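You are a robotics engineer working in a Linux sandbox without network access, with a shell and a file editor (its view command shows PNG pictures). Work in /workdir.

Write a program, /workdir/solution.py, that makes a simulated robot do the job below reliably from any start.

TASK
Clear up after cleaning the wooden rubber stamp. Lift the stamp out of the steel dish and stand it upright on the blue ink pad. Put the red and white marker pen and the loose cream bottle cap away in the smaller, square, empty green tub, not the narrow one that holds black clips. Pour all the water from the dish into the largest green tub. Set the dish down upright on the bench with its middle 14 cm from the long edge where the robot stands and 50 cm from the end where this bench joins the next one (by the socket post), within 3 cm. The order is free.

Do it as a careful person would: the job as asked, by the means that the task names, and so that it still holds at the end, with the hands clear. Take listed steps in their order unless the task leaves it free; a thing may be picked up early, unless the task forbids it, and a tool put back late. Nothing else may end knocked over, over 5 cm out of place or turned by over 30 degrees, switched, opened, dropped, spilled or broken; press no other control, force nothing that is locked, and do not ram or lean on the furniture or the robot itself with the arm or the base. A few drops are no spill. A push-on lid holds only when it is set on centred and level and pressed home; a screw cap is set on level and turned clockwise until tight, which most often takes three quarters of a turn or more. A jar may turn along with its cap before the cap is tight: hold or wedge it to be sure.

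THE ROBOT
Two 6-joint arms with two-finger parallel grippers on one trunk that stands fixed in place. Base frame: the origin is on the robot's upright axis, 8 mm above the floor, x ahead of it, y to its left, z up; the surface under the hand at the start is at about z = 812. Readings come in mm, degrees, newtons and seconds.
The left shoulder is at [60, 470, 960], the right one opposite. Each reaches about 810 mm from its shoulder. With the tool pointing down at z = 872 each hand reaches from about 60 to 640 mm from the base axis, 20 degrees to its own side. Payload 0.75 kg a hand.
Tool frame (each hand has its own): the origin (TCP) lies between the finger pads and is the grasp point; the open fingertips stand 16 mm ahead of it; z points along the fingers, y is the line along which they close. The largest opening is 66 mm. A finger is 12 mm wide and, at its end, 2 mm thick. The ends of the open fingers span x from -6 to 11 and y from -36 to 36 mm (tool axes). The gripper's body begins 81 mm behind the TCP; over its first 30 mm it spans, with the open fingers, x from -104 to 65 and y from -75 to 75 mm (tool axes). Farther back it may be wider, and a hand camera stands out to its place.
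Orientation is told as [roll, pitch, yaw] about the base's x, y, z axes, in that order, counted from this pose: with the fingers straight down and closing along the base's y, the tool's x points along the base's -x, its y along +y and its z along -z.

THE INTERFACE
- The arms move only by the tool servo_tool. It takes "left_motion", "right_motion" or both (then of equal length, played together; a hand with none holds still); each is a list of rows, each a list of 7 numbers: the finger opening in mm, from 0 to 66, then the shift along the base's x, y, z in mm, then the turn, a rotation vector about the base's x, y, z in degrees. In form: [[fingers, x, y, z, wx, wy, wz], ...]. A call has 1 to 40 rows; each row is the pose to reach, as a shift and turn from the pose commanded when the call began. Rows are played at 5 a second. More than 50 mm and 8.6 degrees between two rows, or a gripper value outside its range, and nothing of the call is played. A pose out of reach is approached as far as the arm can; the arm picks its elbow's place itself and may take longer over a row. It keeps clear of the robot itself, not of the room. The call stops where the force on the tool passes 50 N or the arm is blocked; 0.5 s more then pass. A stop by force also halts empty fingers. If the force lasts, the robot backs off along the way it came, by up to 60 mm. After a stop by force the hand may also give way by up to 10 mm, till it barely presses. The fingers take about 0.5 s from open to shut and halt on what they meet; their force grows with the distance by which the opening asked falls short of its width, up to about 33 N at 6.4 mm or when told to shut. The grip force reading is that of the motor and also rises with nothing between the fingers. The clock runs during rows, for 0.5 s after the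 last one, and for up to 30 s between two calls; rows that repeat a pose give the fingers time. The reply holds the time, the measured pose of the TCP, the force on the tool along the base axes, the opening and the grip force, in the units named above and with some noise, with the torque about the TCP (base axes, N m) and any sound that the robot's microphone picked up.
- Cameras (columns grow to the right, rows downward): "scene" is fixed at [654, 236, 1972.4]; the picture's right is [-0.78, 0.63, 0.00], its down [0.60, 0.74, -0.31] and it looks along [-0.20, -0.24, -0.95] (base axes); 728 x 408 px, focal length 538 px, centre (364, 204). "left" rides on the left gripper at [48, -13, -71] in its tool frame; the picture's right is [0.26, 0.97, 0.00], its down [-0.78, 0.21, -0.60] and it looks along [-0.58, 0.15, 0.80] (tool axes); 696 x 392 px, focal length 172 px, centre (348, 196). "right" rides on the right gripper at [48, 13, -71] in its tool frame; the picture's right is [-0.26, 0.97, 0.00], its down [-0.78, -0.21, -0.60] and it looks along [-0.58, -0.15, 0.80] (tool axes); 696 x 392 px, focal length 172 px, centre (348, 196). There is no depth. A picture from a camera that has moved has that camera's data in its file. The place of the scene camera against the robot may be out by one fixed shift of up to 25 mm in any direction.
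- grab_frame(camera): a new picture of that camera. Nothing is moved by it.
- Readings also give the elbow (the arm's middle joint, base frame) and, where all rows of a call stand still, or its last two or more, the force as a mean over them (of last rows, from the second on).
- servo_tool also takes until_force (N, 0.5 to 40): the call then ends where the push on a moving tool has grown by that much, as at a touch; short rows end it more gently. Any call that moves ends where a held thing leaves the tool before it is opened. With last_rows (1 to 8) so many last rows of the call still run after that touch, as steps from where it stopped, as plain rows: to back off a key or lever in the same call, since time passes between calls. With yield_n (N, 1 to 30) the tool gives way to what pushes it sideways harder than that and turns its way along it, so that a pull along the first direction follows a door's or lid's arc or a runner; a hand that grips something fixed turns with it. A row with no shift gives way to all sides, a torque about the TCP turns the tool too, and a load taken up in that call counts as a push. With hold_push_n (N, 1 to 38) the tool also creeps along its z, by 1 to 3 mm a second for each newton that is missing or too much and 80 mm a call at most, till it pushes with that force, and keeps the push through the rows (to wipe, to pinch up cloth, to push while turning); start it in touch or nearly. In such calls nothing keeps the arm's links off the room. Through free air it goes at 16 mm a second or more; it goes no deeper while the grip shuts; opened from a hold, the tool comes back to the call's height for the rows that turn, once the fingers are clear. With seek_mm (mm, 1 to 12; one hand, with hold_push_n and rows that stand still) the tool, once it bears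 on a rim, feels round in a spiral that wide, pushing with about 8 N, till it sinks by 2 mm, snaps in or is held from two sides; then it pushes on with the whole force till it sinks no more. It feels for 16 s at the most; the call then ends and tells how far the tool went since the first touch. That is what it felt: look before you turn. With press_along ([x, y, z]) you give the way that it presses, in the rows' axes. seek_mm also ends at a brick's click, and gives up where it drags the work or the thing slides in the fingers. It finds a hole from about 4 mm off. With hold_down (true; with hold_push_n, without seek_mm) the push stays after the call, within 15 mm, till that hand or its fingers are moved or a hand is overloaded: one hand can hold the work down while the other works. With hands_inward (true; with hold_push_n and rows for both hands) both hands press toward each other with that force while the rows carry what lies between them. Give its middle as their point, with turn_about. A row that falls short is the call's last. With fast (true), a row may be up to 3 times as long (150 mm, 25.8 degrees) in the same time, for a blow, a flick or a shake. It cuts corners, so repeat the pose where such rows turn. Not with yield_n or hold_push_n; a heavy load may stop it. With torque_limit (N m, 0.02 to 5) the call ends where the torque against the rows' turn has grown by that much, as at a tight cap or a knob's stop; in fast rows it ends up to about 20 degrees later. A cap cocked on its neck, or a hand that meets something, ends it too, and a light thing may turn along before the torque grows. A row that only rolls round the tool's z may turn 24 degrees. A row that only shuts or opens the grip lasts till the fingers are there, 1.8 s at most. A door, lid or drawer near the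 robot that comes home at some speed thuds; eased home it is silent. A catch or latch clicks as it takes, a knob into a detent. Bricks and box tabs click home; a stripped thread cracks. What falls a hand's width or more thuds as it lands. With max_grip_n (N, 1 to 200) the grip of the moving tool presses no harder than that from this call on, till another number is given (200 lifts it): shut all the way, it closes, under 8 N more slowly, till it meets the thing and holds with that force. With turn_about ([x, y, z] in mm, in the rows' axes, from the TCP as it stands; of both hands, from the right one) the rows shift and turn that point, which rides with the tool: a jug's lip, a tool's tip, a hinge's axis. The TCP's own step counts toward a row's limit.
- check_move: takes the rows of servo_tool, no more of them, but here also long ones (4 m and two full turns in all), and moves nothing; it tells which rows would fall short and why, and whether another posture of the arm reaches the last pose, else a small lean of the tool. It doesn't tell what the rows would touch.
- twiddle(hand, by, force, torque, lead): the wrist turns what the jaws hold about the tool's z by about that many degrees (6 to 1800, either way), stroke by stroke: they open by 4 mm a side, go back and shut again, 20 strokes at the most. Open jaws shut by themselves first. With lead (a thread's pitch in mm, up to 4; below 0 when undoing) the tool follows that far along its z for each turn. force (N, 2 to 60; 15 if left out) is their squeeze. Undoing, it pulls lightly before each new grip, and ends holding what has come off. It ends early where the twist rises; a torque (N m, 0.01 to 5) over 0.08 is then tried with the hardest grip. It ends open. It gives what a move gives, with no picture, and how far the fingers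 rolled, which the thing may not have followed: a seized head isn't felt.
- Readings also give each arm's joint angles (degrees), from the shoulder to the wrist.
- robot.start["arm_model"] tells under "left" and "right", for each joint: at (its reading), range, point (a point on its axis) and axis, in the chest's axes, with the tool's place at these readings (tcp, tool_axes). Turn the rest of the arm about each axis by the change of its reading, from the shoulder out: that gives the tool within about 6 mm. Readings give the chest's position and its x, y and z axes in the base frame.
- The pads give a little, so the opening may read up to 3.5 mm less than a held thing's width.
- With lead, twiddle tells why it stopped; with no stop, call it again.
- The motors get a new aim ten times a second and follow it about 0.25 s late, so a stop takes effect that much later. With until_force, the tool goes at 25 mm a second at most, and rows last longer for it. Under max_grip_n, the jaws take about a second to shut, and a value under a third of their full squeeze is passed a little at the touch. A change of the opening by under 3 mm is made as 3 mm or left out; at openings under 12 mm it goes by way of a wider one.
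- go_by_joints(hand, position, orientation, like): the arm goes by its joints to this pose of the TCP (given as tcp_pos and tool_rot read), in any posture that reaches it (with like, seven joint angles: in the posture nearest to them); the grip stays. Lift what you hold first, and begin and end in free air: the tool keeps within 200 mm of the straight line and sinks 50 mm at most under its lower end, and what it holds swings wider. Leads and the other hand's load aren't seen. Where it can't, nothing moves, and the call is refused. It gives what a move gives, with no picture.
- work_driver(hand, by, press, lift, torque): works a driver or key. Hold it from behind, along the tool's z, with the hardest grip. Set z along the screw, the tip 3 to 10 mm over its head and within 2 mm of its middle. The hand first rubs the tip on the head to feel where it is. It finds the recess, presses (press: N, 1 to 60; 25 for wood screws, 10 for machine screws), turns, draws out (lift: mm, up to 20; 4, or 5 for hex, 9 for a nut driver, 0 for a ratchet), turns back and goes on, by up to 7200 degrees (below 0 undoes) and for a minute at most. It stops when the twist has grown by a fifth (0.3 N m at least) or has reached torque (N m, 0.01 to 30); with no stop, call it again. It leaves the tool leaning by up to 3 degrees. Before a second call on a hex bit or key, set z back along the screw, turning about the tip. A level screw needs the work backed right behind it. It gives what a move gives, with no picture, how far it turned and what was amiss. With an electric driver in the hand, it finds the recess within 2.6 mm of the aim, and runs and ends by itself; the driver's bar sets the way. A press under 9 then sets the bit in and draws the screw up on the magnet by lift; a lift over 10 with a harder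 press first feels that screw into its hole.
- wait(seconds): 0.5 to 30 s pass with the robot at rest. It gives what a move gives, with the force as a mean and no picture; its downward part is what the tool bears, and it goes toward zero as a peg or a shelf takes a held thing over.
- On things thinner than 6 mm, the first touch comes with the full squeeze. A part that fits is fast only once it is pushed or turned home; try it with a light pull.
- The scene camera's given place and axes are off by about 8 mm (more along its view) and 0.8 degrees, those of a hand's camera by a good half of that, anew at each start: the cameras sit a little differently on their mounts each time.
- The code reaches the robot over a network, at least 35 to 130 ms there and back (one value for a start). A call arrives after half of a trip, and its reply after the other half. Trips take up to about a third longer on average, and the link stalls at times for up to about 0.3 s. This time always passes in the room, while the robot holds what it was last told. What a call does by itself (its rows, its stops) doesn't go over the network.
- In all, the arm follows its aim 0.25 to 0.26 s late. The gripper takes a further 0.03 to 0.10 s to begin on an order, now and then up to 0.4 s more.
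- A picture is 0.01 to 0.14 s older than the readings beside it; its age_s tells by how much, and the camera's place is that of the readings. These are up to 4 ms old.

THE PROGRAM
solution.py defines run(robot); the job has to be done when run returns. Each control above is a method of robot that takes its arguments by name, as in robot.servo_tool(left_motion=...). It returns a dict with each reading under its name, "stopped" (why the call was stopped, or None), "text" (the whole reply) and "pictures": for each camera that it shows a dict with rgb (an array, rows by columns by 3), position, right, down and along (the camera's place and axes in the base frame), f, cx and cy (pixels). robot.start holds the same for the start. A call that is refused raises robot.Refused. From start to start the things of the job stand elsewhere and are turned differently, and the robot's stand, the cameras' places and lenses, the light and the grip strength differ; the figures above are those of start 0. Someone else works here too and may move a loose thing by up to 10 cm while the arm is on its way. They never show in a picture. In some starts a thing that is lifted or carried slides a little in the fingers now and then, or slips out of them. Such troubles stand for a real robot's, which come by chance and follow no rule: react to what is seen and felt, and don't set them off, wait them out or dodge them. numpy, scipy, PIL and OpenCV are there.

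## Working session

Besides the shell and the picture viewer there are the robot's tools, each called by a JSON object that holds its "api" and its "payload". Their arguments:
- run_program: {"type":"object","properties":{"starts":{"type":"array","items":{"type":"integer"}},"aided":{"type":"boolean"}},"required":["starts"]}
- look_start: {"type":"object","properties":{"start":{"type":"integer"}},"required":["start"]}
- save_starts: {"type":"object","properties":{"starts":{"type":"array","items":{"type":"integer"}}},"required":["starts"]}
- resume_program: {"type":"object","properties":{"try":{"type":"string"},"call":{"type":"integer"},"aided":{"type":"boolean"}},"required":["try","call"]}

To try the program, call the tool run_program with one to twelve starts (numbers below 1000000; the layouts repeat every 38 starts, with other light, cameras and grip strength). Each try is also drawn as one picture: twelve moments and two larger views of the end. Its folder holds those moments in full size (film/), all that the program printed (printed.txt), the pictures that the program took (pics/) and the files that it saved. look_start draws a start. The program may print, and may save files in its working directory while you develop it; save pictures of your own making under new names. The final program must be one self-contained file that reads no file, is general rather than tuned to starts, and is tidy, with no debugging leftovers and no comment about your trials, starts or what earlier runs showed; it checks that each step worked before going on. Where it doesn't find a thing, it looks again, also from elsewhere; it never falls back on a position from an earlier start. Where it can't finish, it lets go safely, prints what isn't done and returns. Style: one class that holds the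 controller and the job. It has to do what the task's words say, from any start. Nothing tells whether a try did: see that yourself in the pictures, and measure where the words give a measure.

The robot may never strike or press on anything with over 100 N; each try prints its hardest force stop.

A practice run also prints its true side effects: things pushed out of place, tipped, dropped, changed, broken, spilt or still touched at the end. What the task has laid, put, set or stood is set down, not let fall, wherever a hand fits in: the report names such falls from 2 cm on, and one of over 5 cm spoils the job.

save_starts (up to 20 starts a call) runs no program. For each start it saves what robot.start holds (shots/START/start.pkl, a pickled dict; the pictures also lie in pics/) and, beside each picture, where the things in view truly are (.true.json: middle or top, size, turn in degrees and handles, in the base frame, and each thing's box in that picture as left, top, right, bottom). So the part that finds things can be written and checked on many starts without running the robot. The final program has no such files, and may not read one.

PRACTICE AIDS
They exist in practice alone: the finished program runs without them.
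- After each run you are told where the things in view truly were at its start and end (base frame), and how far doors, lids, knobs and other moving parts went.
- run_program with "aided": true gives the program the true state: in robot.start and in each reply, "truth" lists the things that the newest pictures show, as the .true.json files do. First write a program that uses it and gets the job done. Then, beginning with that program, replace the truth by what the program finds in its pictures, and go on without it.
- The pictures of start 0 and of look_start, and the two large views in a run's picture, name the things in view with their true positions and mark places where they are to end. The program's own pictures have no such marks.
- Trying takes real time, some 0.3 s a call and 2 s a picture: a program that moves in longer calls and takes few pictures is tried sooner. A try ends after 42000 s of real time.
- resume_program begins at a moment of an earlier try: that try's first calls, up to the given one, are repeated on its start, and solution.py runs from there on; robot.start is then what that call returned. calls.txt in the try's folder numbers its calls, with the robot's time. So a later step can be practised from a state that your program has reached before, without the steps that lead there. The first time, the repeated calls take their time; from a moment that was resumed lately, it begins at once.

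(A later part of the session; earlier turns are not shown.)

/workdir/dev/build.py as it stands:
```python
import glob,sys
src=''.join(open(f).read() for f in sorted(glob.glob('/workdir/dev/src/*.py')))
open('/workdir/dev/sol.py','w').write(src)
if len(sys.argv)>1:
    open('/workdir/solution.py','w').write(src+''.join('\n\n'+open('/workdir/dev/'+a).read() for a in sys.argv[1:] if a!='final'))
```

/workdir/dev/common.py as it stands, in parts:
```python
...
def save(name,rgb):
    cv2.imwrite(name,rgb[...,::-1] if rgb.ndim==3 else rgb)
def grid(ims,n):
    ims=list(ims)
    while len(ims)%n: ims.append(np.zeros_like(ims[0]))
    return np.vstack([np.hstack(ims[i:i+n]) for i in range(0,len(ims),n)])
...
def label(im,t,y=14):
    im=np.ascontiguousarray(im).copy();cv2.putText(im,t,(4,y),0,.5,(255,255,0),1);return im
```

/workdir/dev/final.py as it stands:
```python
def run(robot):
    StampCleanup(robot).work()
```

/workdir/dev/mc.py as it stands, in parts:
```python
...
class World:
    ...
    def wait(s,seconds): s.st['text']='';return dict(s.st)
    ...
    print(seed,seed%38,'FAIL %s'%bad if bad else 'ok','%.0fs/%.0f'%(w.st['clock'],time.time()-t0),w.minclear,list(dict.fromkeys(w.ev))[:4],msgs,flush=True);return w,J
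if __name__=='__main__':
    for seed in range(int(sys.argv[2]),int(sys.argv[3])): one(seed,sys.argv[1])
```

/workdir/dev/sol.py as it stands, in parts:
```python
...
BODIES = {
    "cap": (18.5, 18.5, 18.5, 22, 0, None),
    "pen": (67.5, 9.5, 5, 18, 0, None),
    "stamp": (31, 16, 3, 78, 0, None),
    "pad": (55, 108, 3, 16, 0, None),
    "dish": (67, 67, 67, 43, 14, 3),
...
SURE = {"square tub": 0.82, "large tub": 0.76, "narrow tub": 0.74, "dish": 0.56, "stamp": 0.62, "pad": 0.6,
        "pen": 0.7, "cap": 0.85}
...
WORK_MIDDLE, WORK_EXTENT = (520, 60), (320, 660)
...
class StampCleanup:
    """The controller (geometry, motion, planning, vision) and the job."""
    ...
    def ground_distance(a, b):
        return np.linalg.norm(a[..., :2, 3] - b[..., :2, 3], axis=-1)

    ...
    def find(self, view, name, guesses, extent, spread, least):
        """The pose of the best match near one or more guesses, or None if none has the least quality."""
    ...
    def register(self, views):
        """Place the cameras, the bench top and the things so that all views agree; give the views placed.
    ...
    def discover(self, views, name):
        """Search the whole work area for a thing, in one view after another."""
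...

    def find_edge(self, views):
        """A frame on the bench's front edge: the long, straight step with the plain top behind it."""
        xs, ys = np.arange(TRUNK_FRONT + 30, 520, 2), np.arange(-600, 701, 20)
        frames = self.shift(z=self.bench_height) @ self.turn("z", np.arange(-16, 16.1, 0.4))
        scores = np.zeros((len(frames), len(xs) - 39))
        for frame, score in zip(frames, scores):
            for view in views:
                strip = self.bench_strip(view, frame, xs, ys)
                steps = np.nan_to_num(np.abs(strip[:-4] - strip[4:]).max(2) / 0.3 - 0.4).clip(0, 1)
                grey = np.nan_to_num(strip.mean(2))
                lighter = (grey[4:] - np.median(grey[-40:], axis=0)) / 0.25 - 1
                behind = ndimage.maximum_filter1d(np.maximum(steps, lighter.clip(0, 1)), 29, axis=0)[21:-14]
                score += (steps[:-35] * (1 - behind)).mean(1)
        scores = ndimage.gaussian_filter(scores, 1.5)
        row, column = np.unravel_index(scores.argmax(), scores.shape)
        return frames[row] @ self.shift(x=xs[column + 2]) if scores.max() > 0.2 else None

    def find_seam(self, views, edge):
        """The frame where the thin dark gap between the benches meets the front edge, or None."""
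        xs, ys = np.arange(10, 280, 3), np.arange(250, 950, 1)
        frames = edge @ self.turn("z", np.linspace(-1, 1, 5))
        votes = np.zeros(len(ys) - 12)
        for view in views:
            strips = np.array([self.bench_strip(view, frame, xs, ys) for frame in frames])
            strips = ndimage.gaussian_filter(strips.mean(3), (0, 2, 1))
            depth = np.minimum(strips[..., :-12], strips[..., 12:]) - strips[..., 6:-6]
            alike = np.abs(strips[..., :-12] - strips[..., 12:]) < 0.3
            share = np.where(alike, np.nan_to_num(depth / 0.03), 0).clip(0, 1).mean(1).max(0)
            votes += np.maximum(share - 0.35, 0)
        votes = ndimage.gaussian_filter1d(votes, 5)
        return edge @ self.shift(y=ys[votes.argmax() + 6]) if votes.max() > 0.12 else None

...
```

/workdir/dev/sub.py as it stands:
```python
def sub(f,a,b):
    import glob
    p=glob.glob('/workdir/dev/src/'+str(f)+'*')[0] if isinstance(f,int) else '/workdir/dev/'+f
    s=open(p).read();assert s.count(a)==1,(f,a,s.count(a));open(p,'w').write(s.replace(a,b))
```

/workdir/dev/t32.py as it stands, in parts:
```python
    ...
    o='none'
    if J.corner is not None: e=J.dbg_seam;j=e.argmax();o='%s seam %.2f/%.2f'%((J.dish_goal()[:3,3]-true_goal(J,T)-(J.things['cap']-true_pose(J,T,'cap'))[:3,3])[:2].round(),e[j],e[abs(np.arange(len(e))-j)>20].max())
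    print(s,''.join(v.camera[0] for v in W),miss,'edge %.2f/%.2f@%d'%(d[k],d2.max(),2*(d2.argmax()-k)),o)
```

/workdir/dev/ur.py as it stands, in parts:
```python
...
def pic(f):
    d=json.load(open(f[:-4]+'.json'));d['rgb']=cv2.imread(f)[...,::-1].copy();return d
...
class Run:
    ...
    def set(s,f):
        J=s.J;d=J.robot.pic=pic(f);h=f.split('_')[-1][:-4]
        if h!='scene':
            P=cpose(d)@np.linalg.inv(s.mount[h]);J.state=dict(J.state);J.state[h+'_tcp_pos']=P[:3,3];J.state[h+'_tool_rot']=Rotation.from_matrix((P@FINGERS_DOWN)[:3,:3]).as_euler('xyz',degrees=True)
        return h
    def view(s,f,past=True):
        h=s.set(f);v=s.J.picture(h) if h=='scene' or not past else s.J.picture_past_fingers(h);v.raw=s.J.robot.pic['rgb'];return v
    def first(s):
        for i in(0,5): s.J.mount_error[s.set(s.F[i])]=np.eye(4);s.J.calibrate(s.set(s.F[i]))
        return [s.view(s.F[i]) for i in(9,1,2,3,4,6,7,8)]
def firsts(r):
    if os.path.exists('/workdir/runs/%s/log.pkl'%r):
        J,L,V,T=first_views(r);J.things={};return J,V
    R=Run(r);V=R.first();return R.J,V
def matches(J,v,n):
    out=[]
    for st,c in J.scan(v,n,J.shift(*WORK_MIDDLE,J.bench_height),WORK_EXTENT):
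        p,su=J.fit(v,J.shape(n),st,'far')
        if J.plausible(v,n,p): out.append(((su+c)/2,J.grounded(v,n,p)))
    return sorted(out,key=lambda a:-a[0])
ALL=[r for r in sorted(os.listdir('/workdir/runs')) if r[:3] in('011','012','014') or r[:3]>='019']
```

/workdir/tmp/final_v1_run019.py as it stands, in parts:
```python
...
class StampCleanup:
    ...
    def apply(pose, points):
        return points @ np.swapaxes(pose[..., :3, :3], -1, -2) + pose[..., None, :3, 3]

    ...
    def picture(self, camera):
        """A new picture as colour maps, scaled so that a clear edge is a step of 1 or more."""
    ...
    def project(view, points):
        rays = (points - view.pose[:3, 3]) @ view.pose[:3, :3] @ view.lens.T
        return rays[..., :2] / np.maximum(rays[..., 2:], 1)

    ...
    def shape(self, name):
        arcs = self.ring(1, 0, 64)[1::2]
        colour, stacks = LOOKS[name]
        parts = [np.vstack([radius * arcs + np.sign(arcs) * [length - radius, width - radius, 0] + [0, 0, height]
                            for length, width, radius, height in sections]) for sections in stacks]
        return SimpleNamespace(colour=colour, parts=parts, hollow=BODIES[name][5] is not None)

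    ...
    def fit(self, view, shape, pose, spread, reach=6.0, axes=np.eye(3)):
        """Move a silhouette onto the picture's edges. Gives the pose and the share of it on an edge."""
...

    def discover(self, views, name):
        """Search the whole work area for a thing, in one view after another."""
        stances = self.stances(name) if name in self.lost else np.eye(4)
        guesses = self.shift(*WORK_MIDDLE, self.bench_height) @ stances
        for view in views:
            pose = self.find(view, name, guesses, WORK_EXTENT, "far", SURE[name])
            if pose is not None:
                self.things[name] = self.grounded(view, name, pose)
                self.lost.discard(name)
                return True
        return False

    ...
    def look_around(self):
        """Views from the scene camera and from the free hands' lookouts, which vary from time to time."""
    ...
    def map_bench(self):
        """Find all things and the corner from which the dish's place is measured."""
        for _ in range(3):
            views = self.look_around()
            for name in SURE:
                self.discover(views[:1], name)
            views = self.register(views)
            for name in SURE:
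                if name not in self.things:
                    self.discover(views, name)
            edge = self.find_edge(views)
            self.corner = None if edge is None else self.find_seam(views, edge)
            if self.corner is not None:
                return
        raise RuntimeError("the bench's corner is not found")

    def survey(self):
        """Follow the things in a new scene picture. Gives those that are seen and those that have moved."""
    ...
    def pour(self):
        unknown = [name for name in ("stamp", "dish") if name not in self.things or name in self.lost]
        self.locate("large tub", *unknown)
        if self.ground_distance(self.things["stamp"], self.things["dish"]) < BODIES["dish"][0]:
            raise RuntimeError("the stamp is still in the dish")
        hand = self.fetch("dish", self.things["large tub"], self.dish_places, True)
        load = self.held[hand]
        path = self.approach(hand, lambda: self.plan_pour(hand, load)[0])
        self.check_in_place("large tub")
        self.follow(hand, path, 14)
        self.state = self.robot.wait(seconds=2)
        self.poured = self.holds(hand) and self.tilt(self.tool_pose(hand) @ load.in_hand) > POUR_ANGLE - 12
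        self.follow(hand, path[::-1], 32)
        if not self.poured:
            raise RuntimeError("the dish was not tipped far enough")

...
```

```bash
cd /workdir/dev; PYTHONPATH=. python3 - <<'EOF'
from sub import sub
sub(5,'''            least = 0.42 if "tub" in name else SURE[name]
            pose = self.find(view, name, known, 130, "level", max(least, support + 0.15)) if support < 0.75 else None
            if pose is not None or support > 0.7 * least:
''','''            least, trace = (0.42, 0.2) if name in TUBS else (SURE[name], 0.7 * SURE[name])
            pose = self.find(view, name, known, 130, "level", max(least, support + 0.15)) if support < 0.75 else None
            if pose is not None or support > trace:
''')
sub(0,'''# How a thing may lie when''','''# The scene picture's edge may cut off the large tub, but then it also hides the narrow one beyond it.
SURE_IN_SCENE = SURE | {"large tub": 0.55}
# How a thing may lie when''')
sub(0,'''KNOB_PROFILE = ''','''TUBS = {"square tub", "large tub", "narrow tub"}
KNOB_PROFILE = ''')
sub(4,'''        for tub in {"square tub", "large tub"} & set(self.things) - {name}:
            if self.ground_distance(middle, self.things[tub]) < BODIES[tub][1] + 0.6 * BODIES[name][1]:
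                return False
''','''        for tub in TUBS & set(self.things) - {name}:
            if self.ground_distance(middle, self.things[tub]) < BODIES[tub][1] + 0.6 * BODIES[name][1]:
                return False
        if name == "narrow tub":
            return TUBS - {name} <= set(self.things)
''')
sub(4,'''        Besides, a pen has a red end, a cap has a bright rim, and the stamp's knob is not within the dish's wall.
''','''        Besides, the narrow tub is the one left when the others are known, a pen has a red end,
        a cap has a bright rim, and the stamp's knob is not within the dish's wall.
''')
sub(4,'''            pose = self.find(view, name, guesses, WORK_EXTENT, "far", SURE[name])
''','''            least = (SURE_IN_SCENE if view.camera == "scene" else SURE)[name]
            pose = self.find(view, name, guesses, WORK_EXTENT, "far", least)
''')
EOF
python3 build.py
cat > u7.py <<'EOF'
from ur import *
import sol,inspect,textwrap,pickle
src=textwrap.dedent(inspect.getsource(StampCleanup.find_edge)).replace('    row, column','    self.de=scores\n    row, column')+'\n'+textwrap.dedent(inspect.getsource(StampCleanup.find_seam)).replace('    return edge','    self.ds=votes\n    return edge')
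g=dict(vars(sol));exec(src,g);StampCleanup.find_edge=g['find_edge'];StampCleanup.find_seam=g['find_seam']
CAP={137:(402,32,96),138:(404,111,90),140:(401,84,86),142:(395,74,89),143:(406,55,83),144:(404,147,84),145:(395,124,89),146:(402,60,84),147:(361,131,87),148:(360,94,91),149:(397,123,90),150:(417,23,84)}
def once(r):
    J,V=firsts(r)
    for n in SURE: J.discover(V[:1],n)
    W=J.register(V);return J,V,W
if __name__=='__main__':
  for r in ALL[int(sys.argv[1])::2]:
    J,V,W=once(r);e=J.find_edge(W);d=J.de.max(0);k=d.argmax();o='%s views %s edge %.2f/%.2f'%(r,''.join(str(i) for i,v in enumerate(V) if any(v is w for w in W)),d[k],d[abs(np.arange(len(d))-k)>10].max())
    if e is not None:
        J.corner=J.find_seam(W,e);s=J.ds;j=s.argmax();o+=' seam %.2f/%.2f'%(s[j],s[abs(np.arange(len(s))-j)>20].max())
        if J.corner is not None: o+=' cap %s'%((np.linalg.inv(J.corner)@J.things['cap'])[:2,3]-[120,-500]).round()
    print(o,[n for n in SURE if n not in J.things],flush=True)
EOF
time (timeout 570 python3 u7.py 0 >/tmp/a.txt & timeout 570 python3 u7.py 1 >/tmp/b.txt; wait); sort /tmp/a.txt /tmp/b.txt
```

```text
011_start39 views 0345678 edge 1.15/0.55 seam 0.37/0.01 cap [0. 0.] []
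011_start50 views 012345678 edge 0.78/0.35 seam 0.27/0.06 cap [ 1. -7.] []
011_start51 views 012345678 edge 0.53/0.33 seam 1.22/0.04 cap [ 1. -2.] ['narrow tub']
011_start52 views 0234678 edge 0.51/0.28 seam 0.34/0.00 cap [-1. -2.] []
011_start63 views 012345678 edge 0.82/0.37 seam 0.54/0.00 cap [-1.  3.] ['narrow tub']
011_start65 views 01678 edge 0.43/0.22 seam 0.28/0.00 cap [-4. -1.] ['narrow tub']
012_start53 views 01234567 edge 0.55/0.35 seam 0.58/0.03 cap [1. 2.] []
012_start54 views 01234567 edge 1.09/0.39 seam 0.38/0.00 cap [-1.  1.] ['narrow tub']
012_start55 views 01234567 edge 0.72/0.39 seam 0.33/0.00 cap [-1.  2.] []
012_start56 views 01234567 edge 0.80/0.33 seam 0.63/0.02 cap [ 2. -3.] []
012_start65 views 01267 edge 0.44/0.21 seam 0.39/0.03 cap [-3.  0.] ['narrow tub']
012_start88 views 0123456 edge 0.90/0.30 seam 0.56/0.04 cap [3. 0.] ['narrow tub']
014_start57 views 0234567 edge 0.81/0.26 seam 0.63/0.05 cap [-1.  0.] []
014_start58 views 01234567 edge 1.36/0.45 seam 0.84/0.00 cap [ 2. -1.] []
014_start59 views 01234567 edge 0.94/0.43 seam 0.85/0.01 cap [-1.  2.] []
014_start60 views 01234567 edge 0.90/0.53 seam 0.41/0.01 cap [0. 1.] []
019_start137 views 012567 edge 0.60/0.35 seam 0.20/0.00 cap [ 0. -7.] ['narrow tub']
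019_start138 views 01234567 edge 0.93/0.56 seam 0.50/0.00 cap [3. 3.] ['narrow tub']
019_start140 views 01234567 edge 1.13/0.34 seam 0.78/0.00 cap [3. 0.] []
019_start142 views 01234567 edge 0.67/0.41 seam 0.84/0.01 cap [ 1. -2.] []
019_start143 views 012567 edge 0.43/0.29 seam 0.47/0.02 cap [ 1. -2.] ['narrow tub']
019_start144 views 01234567 edge 0.89/0.38 seam 0.45/0.01 cap [1. 1.] []
019_start145 views 01234567 edge 1.15/0.42 seam 0.23/0.01 cap [1. 1.] []
019_start146 views 01234567 edge 1.01/0.38 seam 0.39/0.01 cap [-0.  3.] []
019_start147 views 01234567 edge 0.57/0.28 seam 0.12/0.03 cap [1. 0.] ['narrow tub']
019_start148 views 01234567 edge 0.57/0.27 seam 0.90/0.00 cap [ 3. -5.] []
019_start149 views 01234567 edge 0.86/0.32 seam 0.40/0.01 cap [ 0. -2.] ['narrow tub']
019_start150 views 012567 edge 0.63/0.24 seam 0.47/0.04 cap [ 1. -3.] ['narrow tub']
real	2m22.434s
user	4m38.968s
sys	0m1.024s
```

```bash
cd /workdir/dev; PYTHONPATH=. python3 - <<'EOF'
from sub import sub
sub(5,'''        for _ in range(3):
            views = self.look_around()
''','''        all_views = []
        for _ in range(3):
            views = self.look_around()
''')
sub(5,'''            edge = self.find_edge(views)
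            self.corner = None if edge is None else self.find_seam(views, edge)
''','''            all_views += views
            edge = self.find_edge(views)
            self.corner = None if edge is None else self.find_seam(all_views, edge)
''')
EOF
python3 build.py
cat > ends.py <<'EOF'
from ur import *
rows=[]
for r in sorted(glob.glob('/workdir/runs/%s_*'%sys.argv[1])):
    r=os.path.basename(r);R=Run(r);J=R.J;v=R.view([f for f in R.F if 'scene' in f][-1]);v0=R.view(R.d+'000_scene.png');ims=[]
    for n in('square tub','large tub','pad','dish'):
        w=v if n=='dish' else v0;J.things[n]=P=matches(J,w,n)[0][1]
        p=J.project(v,J.apply(P,np.vstack(J.shape(n).parts)));c=(p.min(0)+p.max(0))/2;q=(p.max(0)-p.min(0)).max()*.62;W=160;k=W/(2*q);o=c-q
        ims.append(cv2.warpAffine(v.raw,np.array([[k,0,-o[0]*k],[0,k,-o[1]*k]]),(W,W),flags=cv2.INTER_CUBIC))
    rows.append(label(np.hstack(ims),r[9:]))
save('/workdir/tmp/a.png',grid(rows,2))
EOF
python3 ends.py 019
```

```text
(no output)
```

View /workdir/tmp/a.png

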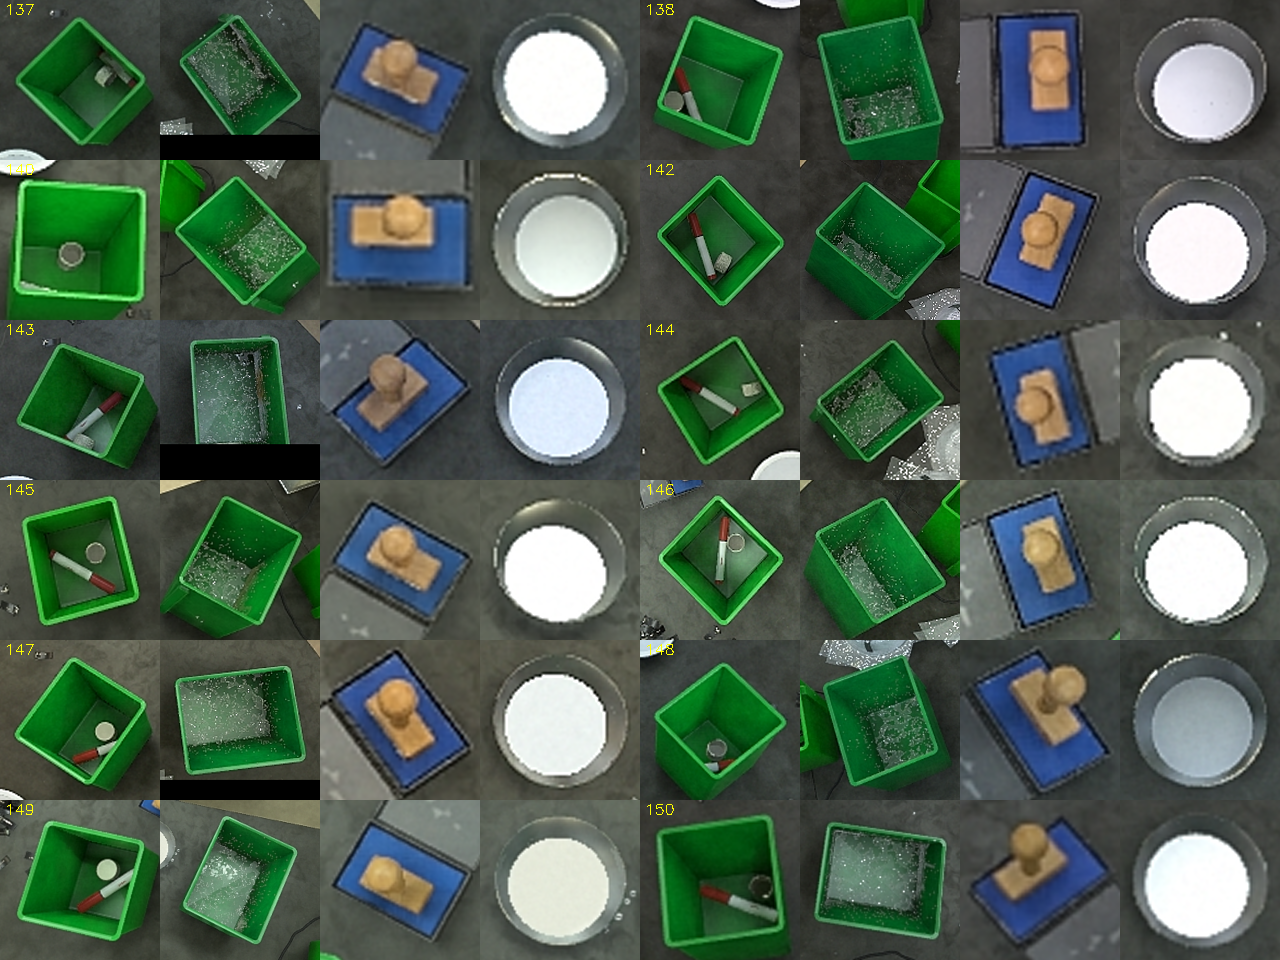

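```bash
cd /workdir/dev; cat > drops.py <<'EOF'
from ur import *
rows=[]
for r in sys.argv[1:]:
    R=Run(r);J=R.J;v0=R.view(R.d+'000_scene.png');ims=[]
    for n in('square tub','large tub','dish'): J.things[n]=matches(J,v0,n)[0][1]
    p=np.vstack([J.project(v0,J.apply(J.things[n],np.vstack(J.shape(n).parts))) for n in('large tub','dish')]);c=(p.min(0)+p.max(0))/2;q=(p.max(0)-p.min(0)).max()*.6;W=340;k=W/(2*q);o=c-q
    F=R.F;num=[int(os.path.basename(f)[:3]) for f in F];i=max(i for i in range(len(F)-1) if 'scene' in F[i] and 'scene' in F[i+1] and num[i+1]-num[i]>=6)
    for f in(F[i-2],F[i],F[i+1],F[-1]):
        ims.append(label(cv2.warpAffine(pic(f)['rgb'],np.array([[k,0,-o[0]*k],[0,k,-o[1]*k]]),(W,W),flags=cv2.INTER_CUBIC),r[9:]+' '+os.path.basename(f)))
    rows.append(np.hstack(ims))
save('/workdir/tmp/a.png',np.vstack(rows))
EOF
python3 drops.py 019_start137 019_start149 019_start144
```

```text
(no output)
```

View /workdir/tmp/a.png

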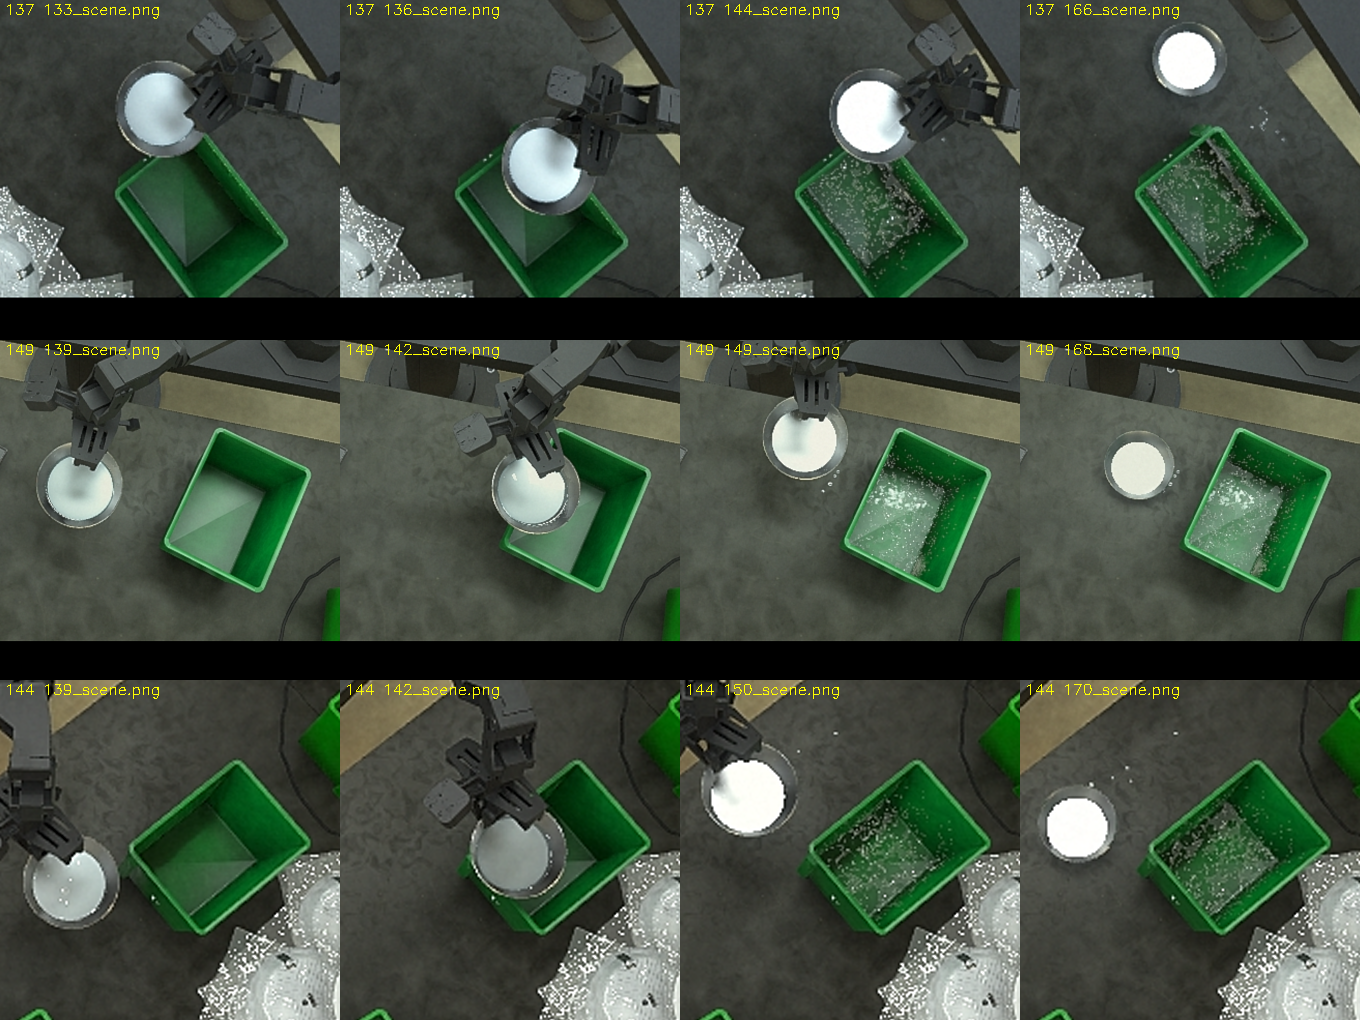

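```bash
cd /workdir/dev; PYTHONPATH=. python3 - <<'EOF'
from sub import sub
sub(0,'''# The scene picture's edge may cut off the large tub, but then it also hides the narrow one beyond it.
SURE_IN_SCENE = SURE | {"large tub": 0.55}
''','''# Less will do for the scene camera's best match while all things are out and the arms hide none.
FAIR = SURE | {"large tub": 0.55, "cap": 0.78}
''')
sub(4,'''    def discover(self, views, name):''','''    def discover(self, views, name, least=SURE):''')
sub(4,'''            least = (SURE_IN_SCENE if view.camera == "scene" else SURE)[name]
            pose = self.find(view, name, guesses, WORK_EXTENT, "far", least)
''','''            pose = self.find(view, name, guesses, WORK_EXTENT, "far", least[name])
''')
sub(5,'''self.discover(views[:1], name)''','''self.discover(views[:1], name, FAIR)''')
sub(6,'wait(seconds=2)','wait(seconds=3)')
sub('u7.py','J.discover(V[:1],n)','J.discover(V[:1],n,FAIR)')
EOF
python3 build.py final.py
cat > u8.py <<'EOF'
from ur import *
for r in ALL[int(sys.argv[1])::2]:
    if r[:3]!='019': continue
    R=Run(r);V=R.first();J=R.J;J.look_around=lambda:V;J.map_bench();o={n[:3]:J.things[n][:2,3].round().astype(int).tolist() for n in J.things if 'tub' in n}
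    J.things={n:p for n,p in J.things.items() if 'tub' in n};ev=[];lo=1
    for f in [f for f in R.F if 'scene' in f]:
        R.set(f);s=J.survey();lo=min(lo,J.fit(J.picture('scene'),J.shape('large tub'),J.things['large tub'],'level',4)[1])
        if s.moved or not {'square tub','large tub'}<=s.seen: ev.append((f[-13:-10],s))
    print(r,o,'%.2f'%lo,ev,flush=True)
EOF
(timeout 570 python3 u8.py 0 >/tmp/a.txt & timeout 570 python3 u8.py 1 >/tmp/b.txt; wait); sort /tmp/a.txt /tmp/b.txt | cut -c1-400
```

```text
019_start137 {'squ': [762, -332], 'lar': [529, 262]} 0.57 []
019_start138 {'squ': [681, -177], 'lar': [545, 343], 'nar': [644, 593]} 0.55 [('023', namespace(seen={'narrow tub', 'square tub', 'large tub'}, moved={'narrow tub'}))]
019_start140 {'squ': [683, -340], 'lar': [526, 313], 'nar': [675, 552]} 0.52 []
019_start142 {'squ': [639, -211], 'lar': [564, 321], 'nar': [645, 554]} 0.62 []
019_start143 {'squ': [677, -356], 'lar': [564, 272]} 0.40 []
019_start144 {'squ': [681, -192], 'lar': [639, 265], 'nar': [695, 605]} 0.69 []
019_start145 {'squ': [667, -251], 'lar': [546, 343], 'nar': [649, 599]} 0.67 []
019_start146 {'squ': [537, -361], 'lar': [573, 264], 'nar': [696, 512]} 0.61 []
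019_start147 {'squ': [637, -253], 'lar': [503, 348], 'nar': [623, 607]} 0.70 []
019_start148 {'squ': [605, -259], 'lar': [516, 372], 'nar': [584, 586]} 0.59 []
019_start149 {'squ': [683, -251], 'lar': [490, 330]} 0.52 []
019_start150 {'squ': [680, -311], 'lar': [562, 227], 'nar': [713, 483]} 0.56 []
```

```bash
cd /workdir/dev; (timeout 500 python3 mc.py plain 38 76 > /tmp/p.txt &  timeout 500 python3 mc.py move 138 176 > /tmp/m.txt; wait); grep -c ' ok ' /tmp/p.txt /tmp/m.txt; grep -hv ' ok ' /tmp/p.txt /tmp/m.txt | cut -c1-300; diff ../tmp/final_v1_run019.py ../solution.py
```

```text
/tmp/p.txt:38
/tmp/m.txt:38
60a61
> TUBS = {"square tub", "large tub", "narrow tub"}
78a80,81
> # Less will do for the scene camera's best match while all things are out and the arms hide none.
> FAIR = SURE | {"large tub": 0.55, "cap": 0.78}
752c755,756
<         Besides, a pen has a red end, a cap has a bright rim, and the stamp's knob is not within the dish's wall.
---
>         Besides, the narrow tub is the one left when the others are known, a pen has a red end,
>         a cap has a bright rim, and the stamp's knob is not within the dish's wall.
757c761
<         for tub in {"square tub", "large tub"} & set(self.things) - {name}:
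---
>         for tub in TUBS & set(self.things) - {name}:
759a764,765
>         if name == "narrow tub":
>             return TUBS - {name} <= set(self.things)
866c872
<     def discover(self, views, name):
---
>     def discover(self, views, name, least=SURE):
871c877
<             pose = self.find(view, name, guesses, WORK_EXTENT, "far", SURE[name])
---
>             pose = self.find(view, name, guesses, WORK_EXTENT, "far", least[name])
946a953
>         all_views = []
950c957
<                 self.discover(views[:1], name)
---
>                 self.discover(views[:1], name, FAIR)
954a962
>             all_views += views
956c964
<             self.corner = None if edge is None else self.find_seam(views, edge)
---
>             self.corner = None if edge is None else self.find_seam(all_views, edge)
970c978
<             least = 0.42 if "tub" in name else SURE[name]
---
>             least, trace = (0.42, 0.2) if name in TUBS else (SURE[name], 0.7 * SURE[name])
972c980
<             if pose is not None or support > 0.7 * least:
---
>             if pose is not None or support > trace:
1267c1275
<         self.state = self.robot.wait(seconds=2)
---
>         self.state = self.robot.wait(seconds=3)
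```

```bash
cd /workdir; cp solution.py tmp/final_v2.py; rm -rf tmp/src_v2; cp -r dev/src tmp/src_v2
tail -3 solution.py
```

```text
def run(robot):
    StampCleanup(robot).work()
```

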